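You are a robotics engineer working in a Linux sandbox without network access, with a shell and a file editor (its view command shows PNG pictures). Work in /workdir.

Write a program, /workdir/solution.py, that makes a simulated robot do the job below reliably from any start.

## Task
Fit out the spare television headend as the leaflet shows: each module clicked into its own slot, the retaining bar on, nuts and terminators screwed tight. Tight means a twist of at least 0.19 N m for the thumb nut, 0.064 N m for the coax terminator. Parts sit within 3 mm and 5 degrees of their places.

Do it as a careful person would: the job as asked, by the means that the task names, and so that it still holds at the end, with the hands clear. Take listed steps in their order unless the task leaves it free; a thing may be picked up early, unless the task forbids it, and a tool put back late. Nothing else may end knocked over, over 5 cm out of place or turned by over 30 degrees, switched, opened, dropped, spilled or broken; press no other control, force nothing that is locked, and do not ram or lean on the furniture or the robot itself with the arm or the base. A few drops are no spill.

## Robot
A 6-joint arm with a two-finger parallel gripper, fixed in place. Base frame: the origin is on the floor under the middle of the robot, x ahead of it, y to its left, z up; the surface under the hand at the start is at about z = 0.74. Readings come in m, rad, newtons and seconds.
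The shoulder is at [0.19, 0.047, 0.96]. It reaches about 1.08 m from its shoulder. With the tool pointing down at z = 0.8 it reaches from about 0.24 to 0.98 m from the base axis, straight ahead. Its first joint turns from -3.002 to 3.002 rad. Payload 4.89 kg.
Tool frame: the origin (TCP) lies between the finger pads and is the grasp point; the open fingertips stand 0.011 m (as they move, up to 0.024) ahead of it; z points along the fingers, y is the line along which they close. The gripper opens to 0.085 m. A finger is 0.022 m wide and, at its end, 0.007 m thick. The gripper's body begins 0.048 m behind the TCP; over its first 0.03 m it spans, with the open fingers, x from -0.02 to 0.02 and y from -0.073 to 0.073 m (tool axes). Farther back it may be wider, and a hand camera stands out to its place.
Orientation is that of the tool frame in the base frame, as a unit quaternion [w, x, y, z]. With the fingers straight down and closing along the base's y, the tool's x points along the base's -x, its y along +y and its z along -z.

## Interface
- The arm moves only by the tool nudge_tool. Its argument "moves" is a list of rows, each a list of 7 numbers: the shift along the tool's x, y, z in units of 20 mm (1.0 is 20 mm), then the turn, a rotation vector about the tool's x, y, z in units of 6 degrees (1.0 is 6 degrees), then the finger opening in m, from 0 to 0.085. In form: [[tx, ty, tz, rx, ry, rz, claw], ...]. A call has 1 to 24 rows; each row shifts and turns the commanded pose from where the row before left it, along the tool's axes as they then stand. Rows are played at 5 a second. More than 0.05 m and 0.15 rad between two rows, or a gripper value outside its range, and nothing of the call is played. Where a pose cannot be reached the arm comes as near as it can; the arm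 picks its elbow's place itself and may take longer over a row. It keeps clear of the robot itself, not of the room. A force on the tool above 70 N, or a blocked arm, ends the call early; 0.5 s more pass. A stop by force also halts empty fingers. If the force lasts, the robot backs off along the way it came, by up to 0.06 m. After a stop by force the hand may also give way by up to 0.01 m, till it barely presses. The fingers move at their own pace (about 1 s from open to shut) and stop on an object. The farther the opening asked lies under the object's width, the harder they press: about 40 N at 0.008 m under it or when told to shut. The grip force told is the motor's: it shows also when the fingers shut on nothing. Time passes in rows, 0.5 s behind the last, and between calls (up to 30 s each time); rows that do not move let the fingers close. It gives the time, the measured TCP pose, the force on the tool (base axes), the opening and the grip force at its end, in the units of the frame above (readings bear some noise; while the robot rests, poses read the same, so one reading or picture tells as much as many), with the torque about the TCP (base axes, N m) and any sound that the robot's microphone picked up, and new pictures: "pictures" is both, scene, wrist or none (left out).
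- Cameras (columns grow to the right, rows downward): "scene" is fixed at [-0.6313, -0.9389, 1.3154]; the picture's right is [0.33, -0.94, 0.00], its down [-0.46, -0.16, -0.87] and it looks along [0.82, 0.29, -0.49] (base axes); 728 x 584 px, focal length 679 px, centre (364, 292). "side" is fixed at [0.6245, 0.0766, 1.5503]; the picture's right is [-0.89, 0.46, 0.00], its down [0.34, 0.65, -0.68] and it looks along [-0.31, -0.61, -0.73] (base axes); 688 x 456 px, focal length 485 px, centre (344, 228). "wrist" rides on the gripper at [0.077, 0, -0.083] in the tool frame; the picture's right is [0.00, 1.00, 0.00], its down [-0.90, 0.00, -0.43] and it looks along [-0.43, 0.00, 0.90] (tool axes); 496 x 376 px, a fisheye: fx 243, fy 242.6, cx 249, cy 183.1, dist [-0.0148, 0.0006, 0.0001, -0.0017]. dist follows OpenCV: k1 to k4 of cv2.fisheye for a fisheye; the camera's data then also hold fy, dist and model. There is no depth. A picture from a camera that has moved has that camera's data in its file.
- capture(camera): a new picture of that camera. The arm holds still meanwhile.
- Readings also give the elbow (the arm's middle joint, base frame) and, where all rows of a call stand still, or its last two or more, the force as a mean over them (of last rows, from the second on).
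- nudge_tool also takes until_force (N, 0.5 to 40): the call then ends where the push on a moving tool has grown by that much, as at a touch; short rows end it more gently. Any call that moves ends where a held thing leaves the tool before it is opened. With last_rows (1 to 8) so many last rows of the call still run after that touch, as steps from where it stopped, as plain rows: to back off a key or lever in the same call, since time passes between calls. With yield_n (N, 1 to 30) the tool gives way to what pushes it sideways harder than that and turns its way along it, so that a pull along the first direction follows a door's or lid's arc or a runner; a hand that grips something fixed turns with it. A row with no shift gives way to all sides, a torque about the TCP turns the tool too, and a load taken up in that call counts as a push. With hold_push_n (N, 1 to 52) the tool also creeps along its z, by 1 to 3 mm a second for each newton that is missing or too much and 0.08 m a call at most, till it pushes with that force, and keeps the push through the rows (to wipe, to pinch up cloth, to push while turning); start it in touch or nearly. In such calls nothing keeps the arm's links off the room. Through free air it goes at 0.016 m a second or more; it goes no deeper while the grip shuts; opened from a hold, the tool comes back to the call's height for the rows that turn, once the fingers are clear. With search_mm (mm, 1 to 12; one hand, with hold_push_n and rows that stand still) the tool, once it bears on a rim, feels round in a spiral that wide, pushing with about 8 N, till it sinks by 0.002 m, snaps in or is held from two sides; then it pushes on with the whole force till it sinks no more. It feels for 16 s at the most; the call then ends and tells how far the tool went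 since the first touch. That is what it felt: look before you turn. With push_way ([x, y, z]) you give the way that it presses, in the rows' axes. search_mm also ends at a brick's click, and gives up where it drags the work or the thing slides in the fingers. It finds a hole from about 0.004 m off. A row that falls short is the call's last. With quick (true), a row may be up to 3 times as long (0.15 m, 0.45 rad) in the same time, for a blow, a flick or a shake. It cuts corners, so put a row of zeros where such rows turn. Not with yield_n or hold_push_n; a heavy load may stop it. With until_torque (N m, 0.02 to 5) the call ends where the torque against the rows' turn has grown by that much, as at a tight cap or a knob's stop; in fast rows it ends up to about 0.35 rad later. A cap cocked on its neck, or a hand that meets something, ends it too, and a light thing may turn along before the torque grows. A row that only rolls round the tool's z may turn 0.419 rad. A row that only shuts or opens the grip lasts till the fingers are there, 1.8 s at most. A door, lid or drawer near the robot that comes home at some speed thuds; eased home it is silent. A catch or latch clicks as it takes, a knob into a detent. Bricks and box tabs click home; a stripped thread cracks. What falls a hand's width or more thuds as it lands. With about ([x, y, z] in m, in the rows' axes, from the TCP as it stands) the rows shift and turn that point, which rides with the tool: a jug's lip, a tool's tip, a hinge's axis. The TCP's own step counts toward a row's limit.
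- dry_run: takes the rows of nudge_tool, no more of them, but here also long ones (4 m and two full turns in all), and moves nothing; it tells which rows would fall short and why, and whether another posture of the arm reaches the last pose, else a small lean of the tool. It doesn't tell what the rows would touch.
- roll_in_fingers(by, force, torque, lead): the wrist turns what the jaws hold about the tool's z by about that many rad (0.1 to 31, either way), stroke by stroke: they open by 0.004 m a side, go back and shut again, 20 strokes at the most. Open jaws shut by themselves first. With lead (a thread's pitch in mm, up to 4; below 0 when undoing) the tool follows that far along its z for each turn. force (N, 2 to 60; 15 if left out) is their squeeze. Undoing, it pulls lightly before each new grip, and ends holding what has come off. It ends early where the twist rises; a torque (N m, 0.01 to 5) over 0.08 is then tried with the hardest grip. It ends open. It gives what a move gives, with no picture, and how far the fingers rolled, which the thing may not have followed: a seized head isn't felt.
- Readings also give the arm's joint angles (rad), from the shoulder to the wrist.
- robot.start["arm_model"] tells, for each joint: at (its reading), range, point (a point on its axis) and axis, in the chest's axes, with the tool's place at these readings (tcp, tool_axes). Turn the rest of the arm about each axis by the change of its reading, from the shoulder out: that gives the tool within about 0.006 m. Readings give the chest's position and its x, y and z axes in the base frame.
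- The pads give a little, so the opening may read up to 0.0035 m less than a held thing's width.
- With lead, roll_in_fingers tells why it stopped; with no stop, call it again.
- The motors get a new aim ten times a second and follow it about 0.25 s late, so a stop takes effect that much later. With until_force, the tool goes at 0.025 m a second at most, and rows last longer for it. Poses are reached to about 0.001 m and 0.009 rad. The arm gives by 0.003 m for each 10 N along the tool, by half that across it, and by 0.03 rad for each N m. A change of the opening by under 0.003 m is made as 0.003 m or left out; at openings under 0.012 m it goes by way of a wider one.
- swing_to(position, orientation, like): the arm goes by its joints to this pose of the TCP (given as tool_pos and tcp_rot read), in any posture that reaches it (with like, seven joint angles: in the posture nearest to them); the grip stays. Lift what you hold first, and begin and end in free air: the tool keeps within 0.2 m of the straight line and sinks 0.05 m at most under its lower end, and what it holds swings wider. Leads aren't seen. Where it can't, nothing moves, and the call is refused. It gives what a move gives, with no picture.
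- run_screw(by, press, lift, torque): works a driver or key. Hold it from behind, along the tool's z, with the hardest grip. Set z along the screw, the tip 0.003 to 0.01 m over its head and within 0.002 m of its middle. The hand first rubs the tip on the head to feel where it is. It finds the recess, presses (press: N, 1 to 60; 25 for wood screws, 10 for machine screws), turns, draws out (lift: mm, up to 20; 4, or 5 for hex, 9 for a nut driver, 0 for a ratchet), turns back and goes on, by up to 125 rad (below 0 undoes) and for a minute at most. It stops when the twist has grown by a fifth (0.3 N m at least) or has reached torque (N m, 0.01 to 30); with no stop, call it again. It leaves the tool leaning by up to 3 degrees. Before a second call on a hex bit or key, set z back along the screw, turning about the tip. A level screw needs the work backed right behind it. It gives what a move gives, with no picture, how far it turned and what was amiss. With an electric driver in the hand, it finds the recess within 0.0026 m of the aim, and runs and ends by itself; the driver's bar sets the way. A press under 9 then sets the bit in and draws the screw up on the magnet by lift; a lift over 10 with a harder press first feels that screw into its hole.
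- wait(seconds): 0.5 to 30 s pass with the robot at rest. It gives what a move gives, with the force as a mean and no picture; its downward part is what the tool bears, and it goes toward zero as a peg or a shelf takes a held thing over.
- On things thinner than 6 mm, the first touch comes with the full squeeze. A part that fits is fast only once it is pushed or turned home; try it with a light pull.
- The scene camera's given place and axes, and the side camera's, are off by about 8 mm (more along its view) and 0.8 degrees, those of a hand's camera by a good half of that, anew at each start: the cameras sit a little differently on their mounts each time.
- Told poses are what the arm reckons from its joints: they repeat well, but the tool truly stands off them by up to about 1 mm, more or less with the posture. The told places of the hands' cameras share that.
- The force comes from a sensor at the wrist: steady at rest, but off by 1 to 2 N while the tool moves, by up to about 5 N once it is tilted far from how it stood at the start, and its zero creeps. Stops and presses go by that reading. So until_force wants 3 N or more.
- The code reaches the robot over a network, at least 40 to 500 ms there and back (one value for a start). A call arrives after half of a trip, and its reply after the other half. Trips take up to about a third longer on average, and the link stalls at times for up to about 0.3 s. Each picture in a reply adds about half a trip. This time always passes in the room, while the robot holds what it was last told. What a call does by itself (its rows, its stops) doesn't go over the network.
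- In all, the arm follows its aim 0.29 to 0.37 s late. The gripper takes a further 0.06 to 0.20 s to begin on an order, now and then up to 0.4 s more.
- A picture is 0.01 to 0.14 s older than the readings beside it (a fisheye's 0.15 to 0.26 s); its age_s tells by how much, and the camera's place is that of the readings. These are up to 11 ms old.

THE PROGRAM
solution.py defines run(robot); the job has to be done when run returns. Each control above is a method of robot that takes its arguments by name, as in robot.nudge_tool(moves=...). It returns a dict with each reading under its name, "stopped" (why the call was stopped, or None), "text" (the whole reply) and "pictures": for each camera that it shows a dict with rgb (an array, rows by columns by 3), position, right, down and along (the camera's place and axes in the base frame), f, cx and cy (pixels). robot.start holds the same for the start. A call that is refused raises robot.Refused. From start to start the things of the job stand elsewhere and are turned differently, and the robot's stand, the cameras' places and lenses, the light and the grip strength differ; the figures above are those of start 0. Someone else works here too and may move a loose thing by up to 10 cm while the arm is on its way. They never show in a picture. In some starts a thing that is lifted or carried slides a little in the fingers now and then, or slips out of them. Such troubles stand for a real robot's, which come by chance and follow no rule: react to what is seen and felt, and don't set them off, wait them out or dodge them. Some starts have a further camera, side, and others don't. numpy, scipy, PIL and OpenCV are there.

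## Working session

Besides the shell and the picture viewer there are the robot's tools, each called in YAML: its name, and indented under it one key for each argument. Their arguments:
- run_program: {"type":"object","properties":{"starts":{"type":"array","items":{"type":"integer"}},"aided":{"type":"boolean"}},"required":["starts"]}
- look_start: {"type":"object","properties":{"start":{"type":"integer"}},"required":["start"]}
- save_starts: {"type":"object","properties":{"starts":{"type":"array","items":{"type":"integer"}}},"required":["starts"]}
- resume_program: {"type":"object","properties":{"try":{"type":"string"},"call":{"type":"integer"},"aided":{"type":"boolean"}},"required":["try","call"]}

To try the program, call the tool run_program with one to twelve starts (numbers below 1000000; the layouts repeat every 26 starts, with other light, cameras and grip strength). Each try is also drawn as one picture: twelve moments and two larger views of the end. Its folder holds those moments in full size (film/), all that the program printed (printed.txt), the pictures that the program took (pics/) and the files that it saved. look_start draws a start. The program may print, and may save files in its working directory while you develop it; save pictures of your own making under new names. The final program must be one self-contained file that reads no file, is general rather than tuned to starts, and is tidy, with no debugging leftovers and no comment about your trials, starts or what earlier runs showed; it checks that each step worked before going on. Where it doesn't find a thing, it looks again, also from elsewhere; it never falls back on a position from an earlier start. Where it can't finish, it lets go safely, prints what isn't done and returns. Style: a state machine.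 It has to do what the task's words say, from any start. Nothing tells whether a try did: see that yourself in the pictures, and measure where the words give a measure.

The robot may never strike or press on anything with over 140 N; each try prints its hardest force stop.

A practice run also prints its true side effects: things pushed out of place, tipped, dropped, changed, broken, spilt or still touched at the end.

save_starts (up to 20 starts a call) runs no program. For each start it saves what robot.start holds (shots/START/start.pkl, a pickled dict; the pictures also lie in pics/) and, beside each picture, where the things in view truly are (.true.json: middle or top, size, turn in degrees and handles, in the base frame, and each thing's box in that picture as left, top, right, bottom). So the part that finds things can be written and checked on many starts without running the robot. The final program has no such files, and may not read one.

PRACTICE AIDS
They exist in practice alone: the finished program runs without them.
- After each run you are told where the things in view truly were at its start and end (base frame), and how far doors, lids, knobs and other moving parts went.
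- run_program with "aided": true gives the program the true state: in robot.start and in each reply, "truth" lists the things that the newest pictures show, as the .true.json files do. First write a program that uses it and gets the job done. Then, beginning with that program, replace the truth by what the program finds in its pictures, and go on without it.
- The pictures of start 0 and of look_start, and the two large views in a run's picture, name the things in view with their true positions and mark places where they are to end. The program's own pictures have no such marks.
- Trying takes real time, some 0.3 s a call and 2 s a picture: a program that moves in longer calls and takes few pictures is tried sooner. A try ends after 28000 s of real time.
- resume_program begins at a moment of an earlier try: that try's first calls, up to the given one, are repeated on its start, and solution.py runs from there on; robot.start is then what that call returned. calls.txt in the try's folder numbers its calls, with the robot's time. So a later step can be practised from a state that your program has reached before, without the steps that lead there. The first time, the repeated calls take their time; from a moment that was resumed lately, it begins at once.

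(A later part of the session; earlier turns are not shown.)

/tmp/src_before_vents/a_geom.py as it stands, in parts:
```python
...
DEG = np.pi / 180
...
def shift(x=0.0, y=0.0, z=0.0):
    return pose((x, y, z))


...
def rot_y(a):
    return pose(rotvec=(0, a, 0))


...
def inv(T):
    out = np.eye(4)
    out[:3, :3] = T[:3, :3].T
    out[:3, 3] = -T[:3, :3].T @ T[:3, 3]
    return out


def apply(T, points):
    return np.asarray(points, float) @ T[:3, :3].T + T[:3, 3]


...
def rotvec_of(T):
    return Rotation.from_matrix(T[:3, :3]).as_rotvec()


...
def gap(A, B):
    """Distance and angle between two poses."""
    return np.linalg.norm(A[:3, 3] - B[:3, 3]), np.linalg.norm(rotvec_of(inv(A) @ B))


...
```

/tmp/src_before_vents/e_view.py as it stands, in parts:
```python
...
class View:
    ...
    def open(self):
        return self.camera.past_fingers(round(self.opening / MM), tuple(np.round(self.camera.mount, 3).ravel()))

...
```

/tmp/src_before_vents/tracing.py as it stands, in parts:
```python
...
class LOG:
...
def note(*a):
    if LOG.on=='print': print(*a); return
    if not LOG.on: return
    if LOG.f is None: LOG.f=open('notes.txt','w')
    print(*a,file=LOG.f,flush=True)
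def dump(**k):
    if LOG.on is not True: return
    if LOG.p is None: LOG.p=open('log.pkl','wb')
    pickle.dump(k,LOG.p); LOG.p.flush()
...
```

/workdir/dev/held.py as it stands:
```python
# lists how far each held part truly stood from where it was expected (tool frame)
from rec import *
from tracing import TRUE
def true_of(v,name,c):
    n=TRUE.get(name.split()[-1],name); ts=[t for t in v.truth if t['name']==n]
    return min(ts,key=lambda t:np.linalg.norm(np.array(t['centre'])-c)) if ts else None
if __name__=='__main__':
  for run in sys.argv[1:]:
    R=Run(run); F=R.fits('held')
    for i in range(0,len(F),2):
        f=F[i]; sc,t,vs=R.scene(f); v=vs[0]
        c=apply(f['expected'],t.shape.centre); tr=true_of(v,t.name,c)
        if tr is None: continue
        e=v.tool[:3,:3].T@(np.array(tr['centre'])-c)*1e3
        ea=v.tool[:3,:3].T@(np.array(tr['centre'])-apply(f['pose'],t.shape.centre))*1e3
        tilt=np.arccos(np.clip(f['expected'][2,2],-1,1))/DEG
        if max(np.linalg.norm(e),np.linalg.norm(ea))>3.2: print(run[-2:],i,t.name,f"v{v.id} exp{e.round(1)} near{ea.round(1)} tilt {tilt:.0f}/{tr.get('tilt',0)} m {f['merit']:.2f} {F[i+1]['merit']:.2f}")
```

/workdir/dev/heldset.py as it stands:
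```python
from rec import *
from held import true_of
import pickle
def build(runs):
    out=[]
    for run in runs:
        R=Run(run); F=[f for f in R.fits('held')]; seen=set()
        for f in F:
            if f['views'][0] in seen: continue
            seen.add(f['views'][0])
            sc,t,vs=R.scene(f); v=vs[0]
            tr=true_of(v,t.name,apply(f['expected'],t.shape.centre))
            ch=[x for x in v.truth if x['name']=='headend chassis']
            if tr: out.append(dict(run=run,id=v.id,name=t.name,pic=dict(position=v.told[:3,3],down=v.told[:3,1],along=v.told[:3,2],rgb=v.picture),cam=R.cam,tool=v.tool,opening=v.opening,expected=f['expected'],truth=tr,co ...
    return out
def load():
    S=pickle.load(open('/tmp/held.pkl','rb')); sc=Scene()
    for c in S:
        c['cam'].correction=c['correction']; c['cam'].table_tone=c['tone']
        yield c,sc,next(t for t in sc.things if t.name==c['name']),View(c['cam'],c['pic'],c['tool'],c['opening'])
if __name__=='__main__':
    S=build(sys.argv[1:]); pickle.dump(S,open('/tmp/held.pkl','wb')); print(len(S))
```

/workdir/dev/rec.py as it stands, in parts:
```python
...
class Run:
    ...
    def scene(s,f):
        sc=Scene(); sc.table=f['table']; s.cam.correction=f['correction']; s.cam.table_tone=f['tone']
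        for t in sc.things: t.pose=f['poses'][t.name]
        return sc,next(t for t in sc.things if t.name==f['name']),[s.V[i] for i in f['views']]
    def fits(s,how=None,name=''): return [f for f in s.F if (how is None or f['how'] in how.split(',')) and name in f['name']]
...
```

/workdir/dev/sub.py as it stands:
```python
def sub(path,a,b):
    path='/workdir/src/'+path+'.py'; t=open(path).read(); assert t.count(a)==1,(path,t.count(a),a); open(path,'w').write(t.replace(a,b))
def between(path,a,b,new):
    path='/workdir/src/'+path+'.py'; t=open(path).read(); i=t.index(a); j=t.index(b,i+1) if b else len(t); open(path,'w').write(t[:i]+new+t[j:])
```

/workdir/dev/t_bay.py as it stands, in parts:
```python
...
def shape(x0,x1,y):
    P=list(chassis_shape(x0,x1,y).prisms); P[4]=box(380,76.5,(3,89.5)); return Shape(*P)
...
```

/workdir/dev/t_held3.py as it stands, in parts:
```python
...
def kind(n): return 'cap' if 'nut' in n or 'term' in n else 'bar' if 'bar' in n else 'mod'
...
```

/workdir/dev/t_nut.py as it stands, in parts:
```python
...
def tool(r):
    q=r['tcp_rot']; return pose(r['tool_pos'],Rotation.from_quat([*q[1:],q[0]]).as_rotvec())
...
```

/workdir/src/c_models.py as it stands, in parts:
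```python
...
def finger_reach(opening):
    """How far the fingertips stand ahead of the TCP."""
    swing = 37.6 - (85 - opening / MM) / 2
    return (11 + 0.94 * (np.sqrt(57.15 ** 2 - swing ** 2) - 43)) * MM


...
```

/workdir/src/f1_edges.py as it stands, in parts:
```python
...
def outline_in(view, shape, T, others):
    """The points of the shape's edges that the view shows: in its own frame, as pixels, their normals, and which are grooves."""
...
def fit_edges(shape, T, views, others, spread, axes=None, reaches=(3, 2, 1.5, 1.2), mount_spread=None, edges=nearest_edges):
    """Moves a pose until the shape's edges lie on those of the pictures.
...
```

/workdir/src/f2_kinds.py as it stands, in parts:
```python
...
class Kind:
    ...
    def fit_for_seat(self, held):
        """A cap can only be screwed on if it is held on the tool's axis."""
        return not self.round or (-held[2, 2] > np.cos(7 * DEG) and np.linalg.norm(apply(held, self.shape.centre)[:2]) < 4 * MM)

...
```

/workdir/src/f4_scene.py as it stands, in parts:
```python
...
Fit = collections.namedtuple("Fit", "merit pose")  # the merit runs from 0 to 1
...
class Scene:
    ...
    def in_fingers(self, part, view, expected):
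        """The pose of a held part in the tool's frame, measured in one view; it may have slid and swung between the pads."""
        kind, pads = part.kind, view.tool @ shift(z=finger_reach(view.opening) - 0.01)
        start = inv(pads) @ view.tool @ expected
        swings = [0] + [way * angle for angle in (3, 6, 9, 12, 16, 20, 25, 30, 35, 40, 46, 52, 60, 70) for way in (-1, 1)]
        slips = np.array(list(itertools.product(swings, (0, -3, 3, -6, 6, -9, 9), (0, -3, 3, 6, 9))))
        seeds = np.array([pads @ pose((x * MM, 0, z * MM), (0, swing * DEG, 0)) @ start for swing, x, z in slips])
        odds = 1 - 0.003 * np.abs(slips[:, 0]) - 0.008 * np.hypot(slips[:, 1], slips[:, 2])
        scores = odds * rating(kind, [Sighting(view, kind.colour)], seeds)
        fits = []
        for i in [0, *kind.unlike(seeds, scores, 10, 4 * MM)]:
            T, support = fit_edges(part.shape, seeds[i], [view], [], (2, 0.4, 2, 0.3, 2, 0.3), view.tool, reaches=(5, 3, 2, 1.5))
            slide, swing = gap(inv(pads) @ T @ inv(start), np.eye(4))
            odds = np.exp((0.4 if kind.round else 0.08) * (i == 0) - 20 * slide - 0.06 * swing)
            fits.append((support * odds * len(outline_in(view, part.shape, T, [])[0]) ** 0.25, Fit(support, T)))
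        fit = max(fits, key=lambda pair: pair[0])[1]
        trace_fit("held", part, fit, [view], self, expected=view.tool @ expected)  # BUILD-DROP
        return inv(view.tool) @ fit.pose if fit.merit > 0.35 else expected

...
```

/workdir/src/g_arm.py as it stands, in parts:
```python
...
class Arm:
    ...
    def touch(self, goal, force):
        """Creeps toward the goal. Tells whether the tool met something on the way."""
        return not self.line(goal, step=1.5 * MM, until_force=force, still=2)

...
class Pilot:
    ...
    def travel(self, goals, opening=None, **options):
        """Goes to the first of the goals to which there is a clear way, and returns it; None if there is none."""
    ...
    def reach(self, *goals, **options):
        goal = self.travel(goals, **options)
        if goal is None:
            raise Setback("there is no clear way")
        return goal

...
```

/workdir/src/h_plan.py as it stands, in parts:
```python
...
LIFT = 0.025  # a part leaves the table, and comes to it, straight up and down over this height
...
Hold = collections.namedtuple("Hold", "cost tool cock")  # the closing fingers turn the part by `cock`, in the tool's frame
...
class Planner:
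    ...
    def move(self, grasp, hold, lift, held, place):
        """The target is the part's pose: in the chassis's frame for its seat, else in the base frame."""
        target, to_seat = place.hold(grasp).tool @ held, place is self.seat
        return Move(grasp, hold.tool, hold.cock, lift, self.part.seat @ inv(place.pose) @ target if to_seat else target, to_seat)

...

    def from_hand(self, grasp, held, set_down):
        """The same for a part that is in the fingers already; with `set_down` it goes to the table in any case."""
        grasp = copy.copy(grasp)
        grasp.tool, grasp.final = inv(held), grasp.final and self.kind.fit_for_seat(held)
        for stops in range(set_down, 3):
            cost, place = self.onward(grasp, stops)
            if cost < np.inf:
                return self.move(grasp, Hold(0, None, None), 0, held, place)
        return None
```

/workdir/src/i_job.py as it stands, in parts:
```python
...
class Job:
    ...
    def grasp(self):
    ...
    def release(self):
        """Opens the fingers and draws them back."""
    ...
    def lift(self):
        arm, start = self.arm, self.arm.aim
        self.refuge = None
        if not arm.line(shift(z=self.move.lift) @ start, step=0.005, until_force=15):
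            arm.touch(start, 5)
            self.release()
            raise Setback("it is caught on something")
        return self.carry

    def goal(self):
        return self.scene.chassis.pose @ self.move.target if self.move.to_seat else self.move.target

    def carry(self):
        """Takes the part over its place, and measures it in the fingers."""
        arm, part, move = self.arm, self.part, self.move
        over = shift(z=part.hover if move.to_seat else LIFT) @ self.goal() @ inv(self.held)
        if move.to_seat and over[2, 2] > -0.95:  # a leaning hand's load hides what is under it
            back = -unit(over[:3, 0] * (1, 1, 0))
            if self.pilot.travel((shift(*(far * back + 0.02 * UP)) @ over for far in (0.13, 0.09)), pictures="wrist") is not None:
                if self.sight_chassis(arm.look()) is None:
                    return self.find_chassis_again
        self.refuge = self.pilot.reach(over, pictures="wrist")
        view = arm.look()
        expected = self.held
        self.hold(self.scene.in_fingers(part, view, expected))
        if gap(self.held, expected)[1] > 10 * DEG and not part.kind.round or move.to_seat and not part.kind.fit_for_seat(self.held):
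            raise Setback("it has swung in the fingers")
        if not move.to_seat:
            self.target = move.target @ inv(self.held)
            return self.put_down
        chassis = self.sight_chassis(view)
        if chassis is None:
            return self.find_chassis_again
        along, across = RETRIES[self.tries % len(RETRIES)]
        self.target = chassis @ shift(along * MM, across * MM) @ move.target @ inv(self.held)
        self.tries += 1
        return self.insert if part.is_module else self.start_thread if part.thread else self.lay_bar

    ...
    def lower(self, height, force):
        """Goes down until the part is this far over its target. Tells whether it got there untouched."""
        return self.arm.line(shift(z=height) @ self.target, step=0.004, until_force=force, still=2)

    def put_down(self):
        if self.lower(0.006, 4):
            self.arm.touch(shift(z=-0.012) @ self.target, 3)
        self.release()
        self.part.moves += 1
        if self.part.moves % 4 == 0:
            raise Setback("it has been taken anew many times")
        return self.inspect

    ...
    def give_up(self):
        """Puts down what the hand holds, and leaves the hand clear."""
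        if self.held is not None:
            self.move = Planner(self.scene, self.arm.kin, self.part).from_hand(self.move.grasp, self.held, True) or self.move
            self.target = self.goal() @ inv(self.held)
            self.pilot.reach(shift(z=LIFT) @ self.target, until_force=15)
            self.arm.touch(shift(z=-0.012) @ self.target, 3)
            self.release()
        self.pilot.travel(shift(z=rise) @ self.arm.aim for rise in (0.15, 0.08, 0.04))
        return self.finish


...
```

```bash
cd /workdir/dev && export OMP_NUM_THREADS=1; cat > t_h6.py <<'EOF'
from heldset import *
import sys,time
LOG.on=False
k=int(sys.argv[1]); out=[]
for i,(c,sc,t,v) in enumerate(load()):
    if i%2!=k or not t.is_module: continue
    exp=inv(v.tool)@c['expected']; t0=time.time()
    h=sc.in_fingers(t,v,exp)
    err=inv(v.tool)[:3,:3]@(np.array(c['truth']['centre'])-apply(v.tool@h,t.shape.centre))*1e3
    out.append((i,c['run'][-2:],t.name,err,gap(h,exp)[1]/DEG,time.time()-t0))
pickle.dump(out,open(f'/tmp/h6_{k}.pkl','wb'))
EOF
cat > t_h6r.py <<'EOF'
import pickle,numpy as np
np.set_printoptions(suppress=True,precision=1)
R=sorted(pickle.load(open('/tmp/h6_0.pkl','rb'))+pickle.load(open('/tmp/h6_1.pkl','rb')),key=lambda r:r[0])
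E=np.array([np.linalg.norm(r[3]) for r in R]); print(len(R),'median',np.median(E).round(2),'p90',np.quantile(E,.9).round(2),'n>3',(E>3).sum(),'cpu',np.mean([r[5] for r in R]).round(2))
for r in R:
    if np.linalg.norm(r[3])>2.8: print(r[0],r[1],r[2],r[3],round(r[4],1))
EOF
(python t_h6.py 0 & python t_h6.py 1; wait); python t_h6r.py; python - <<'EOF'
from heldset import *
S=pickle.load(open('/tmp/held.pkl','rb')); print(S[-3]['truth'])
EOF
```

```text
{'name': 'power module', 'centre': [0.528, -0.485, 0.919], 'size': [0.047, 0.092, 0.107], 'yaw': -135.0, 'tilt': 10, 'foot_top_z': [0.862, 0.976]}Traceback (most recent call last):
  File "/workdir/dev/t_h6.py", line 8, in <module>
    h=sc.in_fingers(t,v,exp)
  File "/workdir/src/f4_scene.py", line 299, in in_fingers
    trace_fit("held", part, fit, [view], self, expected=view.tool @ expected)  # BUILD-DROP
    ~~~~~~~~~^^^^^^^^^^^^^^^^^^^^^^^^^^^^^^^^^^^^^^^^^^^^^^^^^^^^^^^^^^^^^^^^
  File "/workdir/src/tracing.py", line 42, in trace_fit
    dump(kind='fit',how=how,name=thing.name,merit=fit.merit,pose=fit.pose,expected=expected,views=[v.id for v in views],poses={t.name:t.pose for t in scene.things},table=scene.table,correction=views[0].camera.correction,tone=views[0].camera.table_tone,call=LOG.calls)
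                                                                                                   ^^^^
AttributeError: 'View' object has no attribute 'id'
Traceback (most recent call last):
  File "/workdir/dev/t_h6.py", line 8, in <module>
    h=sc.in_fingers(t,v,exp)
  File "/workdir/src/f4_scene.py", line 299, in in_fingers
    trace_fit("held", part, fit, [view], self, expected=view.tool @ expected)  # BUILD-DROP
    ~~~~~~~~~^^^^^^^^^^^^^^^^^^^^^^^^^^^^^^^^^^^^^^^^^^^^^^^^^^^^^^^^^^^^^^^^
  File "/workdir/src/tracing.py", line 42, in trace_fit
    dump(kind='fit',how=how,name=thing.name,merit=fit.merit,pose=fit.pose,expected=expected,views=[v.id for v in views],poses={t.name:t.pose for t in scene.things},table=scene.table,correction=views[0].camera.correction,tone=views[0].camera.table_tone,call=LOG.calls)
                                                                                                   ^^^^
AttributeError: 'View' object has no attribute 'id'
Traceback (most recent call last):
  File "/workdir/dev/t_h6r.py", line 3, in <module>
    R=sorted(pickle.load(open('/tmp/h6_0.pkl','rb'))+pickle.load(open('/tmp/h6_1.pkl','rb')),key=lambda r:r[0])
                         ~~~~^^^^^^^^^^^^^^^^^^^^^^
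FileNotFoundError: [Errno 2] No such file or directory: '/tmp/h6_0.pkl'
```

```bash
cd /workdir/dev && export OMP_NUM_THREADS=1; sed -i 's/    exp=inv(v.tool)@c/    v.id=0; exp=inv(v.tool)@c/; s/gap(h,exp)\[1\]\/DEG,time/gap(h,exp)[1]\/DEG,time/' t_h6.py; time (python t_h6.py 0 & python t_h6.py 1; wait); python t_h6r.py
```

```text
139 median 1.62 p90 2.75 n>3 12 cpu 0.6
66 29 fan module [ 1.4 -0.1  2.4] 0.1
116 32 fan module [ 2.2 -1.8  0.2] 3.9
203 48 power module [-3.8  0.6  1.4] 24.8
204 48 power module [-4.3 -0.   2.1] 0.1
205 48 power module [-4.6  0.5  2.4] 0.7
206 48 power module [-5.4  0.7  2.9] 0.7
207 48 power module [-4.8 -0.4  2.6] 0.1
208 48 power module [-5.3 -0.6  1.3] 0.1
209 48 power module [-4.7 -0.4  2.4] 0.1
210 48 power module [-4.9 -0.5  1.8] 0.1
211 48 power module [-5.4 -0.1  2.2] 0.1
212 48 power module [-4.8 -0.8  1.9] 0.1
213 48 power module [-5.4 -0.1  2.7] 0.1
215 74 power module [ 2.3  0.5 -4.5] 3.2
real	0m43.975s
user	1m22.773s
sys	0m2.326s
```

```bash
cd /workdir/dev && export OMP_NUM_THREADS=1; cat > t_h7.py <<'EOF'
from heldset import *
import sys,time
LOG.on=False
want=[int(a) for a in sys.argv[1:]]; ims=[]
for i,(c,sc,t,v) in enumerate(load()):
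    if i not in want: continue
    v.id=0; exp=inv(v.tool)@c['expected']
    h=sc.in_fingers(t,v,exp); pads=shift(z=finger_reach(v.opening)-.01)
    print(i,t.name,'true tilt',c['truth'].get('tilt'))
    for a in range(-20,21,4):
        T0=v.tool@h@rot_y(a*DEG)
        T,sup=fit_edges(t.shape,T0,[v],[],(2,.4,2,.3,2,.3),v.tool,reaches=(5,3,2,1.5))
        err=inv(v.tool)[:3,:3]@(np.array(c['truth']['centre'])-apply(T,t.shape.centre))*1e3
        D=inv(pads)@inv(v.tool)@T@inv(exp)@pads
        print('  ',a,f'sup {sup:.2f} n {len(outline_in(v,t.shape,T,[])[0])} swing {rotvec_of(D)[1]/DEG:.1f} slide {(D[:3,3]*1e3).round(1)} err {err.round(1)} tilt {np.arccos(T[2,2])/DEG:.1f}')
EOF
python t_h7.py 203 204 215
```

```text
203 power module true tilt 15
   -20 sup 0.64 n 126 swing 5.9 slide [10.6 -0.5 10.9] err [3.5 0.8 5.3] tilt 5.8
   -16 sup 0.64 n 137 swing 9.4 slide [ 8.9 -0.5 11.3] err [2.8 0.8 3.4] tilt 9.2
   -12 sup 0.69 n 135 swing 10.9 slide [ 8.3 -0.5 11.3] err [2.4 0.9 2.8] tilt 10.8
   -8 sup 0.78 n 130 swing 17.7 slide [ 5.6 -0.6 10.6] err [-0.1  1.   1.1] tilt 17.6
   -4 sup 0.75 n 130 swing 18.5 slide [ 5.3 -0.7 10.7] err [-0.3  1.1  0.8] tilt 18.3
   0 sup 0.69 n 204 swing 24.7 slide [ 3.7 -0.6  8.9] err [-3.6  1.   1. ] tilt 24.5
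   4 sup 0.74 n 206 swing 24.7 slide [ 3.6 -0.7  9.2] err [-3.5  1.1  0.7] tilt 24.6
   8 sup 0.45 n 230 swing 30.6 slide [ 1.5 -0.9  9.7] err [-6.2  1.4 -0.8] tilt 30.5
   12 sup 0.45 n 244 swing 35.2 slide [ 0.2 -0.9 10. ] err [-8.6  1.4 -1.6] tilt 35.1
   16 sup 0.39 n 261 swing 39.3 slide [ 0.2 -0.2  7.5] err [-11.9   0.5   0.8] tilt 39.1
   20 sup 0.30 n 247 swing 44.0 slide [-1.9 -0.5 10.1] err [-13.7   1.   -1.7] tilt 43.9
204 power module true tilt 10
   -20 sup 0.56 n 127 swing -19.0 slide [10.5 -0.1  0.3] err [3.1 0.2 6.1] tilt 18.8
   -16 sup 0.61 n 135 swing -14.9 slide [7.7 0.1 0.8] err [ 2.3 -0.   3.9] tilt 14.7
   -12 sup 0.63 n 135 swing -14.3 slide [7.4 0.  1. ] err [2.1 0.1 3.5] tilt 14.1
   -8 sup 0.69 n 128 swing -7.6 slide [3.8 0.2 0.3] err [-0.3 -0.2  2. ] tilt 7.4
   -4 sup 0.70 n 128 swing -6.8 slide [3.3 0.2 0.5] err [-0.6 -0.2  1.6] tilt 6.6
   0 sup 0.71 n 207 swing -0.0 slide [ 0.8  0.2 -1.5] err [-4.4 -0.1  2.2] tilt 0.1
   4 sup 0.62 n 231 swing 3.0 slide [-0.2  0.2 -2.4] err [-6.1 -0.1  2.8] tilt 3.1
   8 sup 0.54 n 235 swing 6.9 slide [-1.4  0.  -3.8] err [-8.8  0.1  3.9] tilt 7.1
   12 sup 0.47 n 256 swing 12.9 slide [-4.5  0.  -0.6] err [-11.4   0.1   0.9] tilt 13.1
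   16 sup 0.38 n 260 swing 13.9 slide [-5.3  0.1 -0.2] err [-11.5  -0.1   0.5] tilt 14.1
   20 sup 0.38 n 250 swing 20.4 slide [-7.7  0.2  1.3] err [-15.2  -0.3  -0.1] tilt 20.5
215 power module true tilt 3
   -20 sup 0.54 n 142 swing -12.2 slide [6.2 0.2 5.6] err [3.8 0.5 3.1] tilt 12.1
   -16 sup 0.56 n 142 swing -12.0 slide [6.1 0.2 5.5] err [3.8 0.5 3.1] tilt 11.9
   -12 sup 0.63 n 142 swing -6.9 slide [ 6.1  0.2 -0.1] err [1.  0.5 5.5] tilt 6.8
   -8 sup 0.73 n 139 swing -2.7 slide [3.7 0.2 0.2] err [1.  0.4 2.8] tilt 2.6
   -4 sup 0.79 n 108 swing 2.6 slide [-1.   0.3  4.2] err [ 2.3  0.3 -4.1] tilt 2.7
   0 sup 0.81 n 109 swing 3.3 slide [-1.5  0.1  4.7] err [ 2.4  0.5 -4.9] tilt 3.4
   4 sup 0.81 n 107 swing 3.9 slide [-2.  -0.   5.2] err [ 2.5  0.7 -5.6] tilt 4.0
   8 sup 0.63 n 111 swing 11.0 slide [-2.6  0.5 -0.2] err [-2.  -0.  -3.5] tilt 11.1
   12 sup 0.55 n 107 swing 13.9 slide [-5.3  0.1  3. ] err [-1.4  0.5 -7.7] tilt 14.0
   16 sup 0.78 n 175 swing 18.3 slide [-7.1  0.1  3.3] err [-2.9  0.5 -9.5] tilt 18.4
   20 sup 0.78 n 176 swing 18.3 slide [-7.2  0.1  3.4] err [-2.8  0.5 -9.6] tilt 18.4
```

```bash
cd /workdir/dev && export OMP_NUM_THREADS=1; python - <<'EOF'
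from sub import *
sub('f4_scene','''            fits.append((support * odds * len(outline_in(view, part.shape, T, [])[0]) ** 0.25, Fit(support, T)))
''','''            extent = len(np.unique(outline_in(view, part.shape, T, [])[1] // 8, axis=0))
            fits.append((support * odds * extent ** 0.25, Fit(support, T)))
''')
EOF
(python t_h6.py 0 & python t_h6.py 1; wait); python t_h6r.py
```

```text
139 median 1.59 p90 2.53 n>3 8 cpu 0.67
66 29 fan module [ 1.4 -0.1  2.4] 0.1
116 32 fan module [ 2.2 -1.8  0.2] 3.9
132 33 blank filler [ 0.9  0.6 -3. ] 5.8
204 48 power module [-4.3 -0.   2.1] 0.1
207 48 power module [-4.8 -0.4  2.6] 0.1
209 48 power module [-4.7 -0.4  2.4] 0.1
210 48 power module [-4.9 -0.5  1.8] 0.1
211 48 power module [-5.4 -0.1  2.2] 0.1
212 48 power module [-4.8 -0.8  1.9] 0.1
213 48 power module [-5.4 -0.1  2.7] 0.1
```

```bash
cd /workdir/dev && python - <<'EOF'
from sub import *
between('h_plan','    def from_hand(self',None,'''    def from_hand(self, grasp, held, set_down):
        """The same for a part that is in the fingers already; with `set_down` it goes to the table in any case.

        If the hand cannot lay it flat as it hangs, it is set on an edge, and swings flat between the pads.
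        """
        pads = shift(z=finger_reach(grasp.width) - 0.01)
        for swing in (0, 15, -15, 30, -30, 45, -45, 60, -60):
            trial = copy.copy(grasp)
            trial.tool = inv(pads @ rot_y(swing * DEG) @ inv(pads) @ held)
            trial.final = grasp.final and self.kind.fit_for_seat(held)
            for stops in range(set_down or swing != 0, 3):
                cost, place = self.onward(trial, stops)
                if cost < np.inf:
                    note(f"  from hand cost {cost:.2f} stops {stops} swing {swing}")  # BUILD-DROP
                    return self.move(trial, Hold(0, None, None), 0, held, place)
        return None
''')
sub('i_job','''        return self.scene.chassis.pose @ self.move.target if self.move.to_seat else self.move.target
''','''        return self.scene.chassis.pose @ self.move.target if self.move.to_seat else self.move.target

    def over_goal(self):
        """The tool's pose that holds the part clear over the place where it is to go."""
        sunk = self.scene.table - apply(self.goal(), self.part.shape.corners)[:, 2].min()
        return shift(z=self.part.hover if self.move.to_seat else LIFT + sunk) @ self.goal() @ inv(self.held)
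''')
sub('i_job','''        over = shift(z=part.hover if move.to_seat else LIFT) @ self.goal() @ inv(self.held)
''','''        over = self.over_goal()
''')
sub('i_job','''        if self.lower(0.006, 4):
            self.arm.touch''','''        if self.lower(0.006, 10):
            self.arm.touch''')
between('i_job','''            self.target = self.goal() @ inv(self.held)
            self.pilot.reach(shift(z=LIFT)''','''            self.release()
        self.pilot.travel(shift''','''            self.pilot.travel([self.over_goal()], until_force=15)
            self.arm.touch(shift(z=self.scene.table - self.arm.aim[2, 3]) @ self.arm.aim, 6)
''')
EOF
cd ..; echo '{}' > dev/cfg.json; python dev/build.py dev; sed -n '/def give_up/,$p' src/i_job.py
```

```text
2283 lines
    def give_up(self):
        """Puts down what the hand holds, and leaves the hand clear."""
        if self.held is not None:
            self.move = Planner(self.scene, self.arm.kin, self.part).from_hand(self.move.grasp, self.held, True) or self.move
            self.pilot.travel([self.over_goal()], until_force=15)
            self.arm.touch(shift(z=self.scene.table - self.arm.aim[2, 3]) @ self.arm.aim, 6)
            self.release()
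        self.pilot.travel(shift(z=rise) @ self.arm.aim for rise in (0.15, 0.08, 0.04))
        return self.finish


def run(robot):
    Job(robot).run()
```

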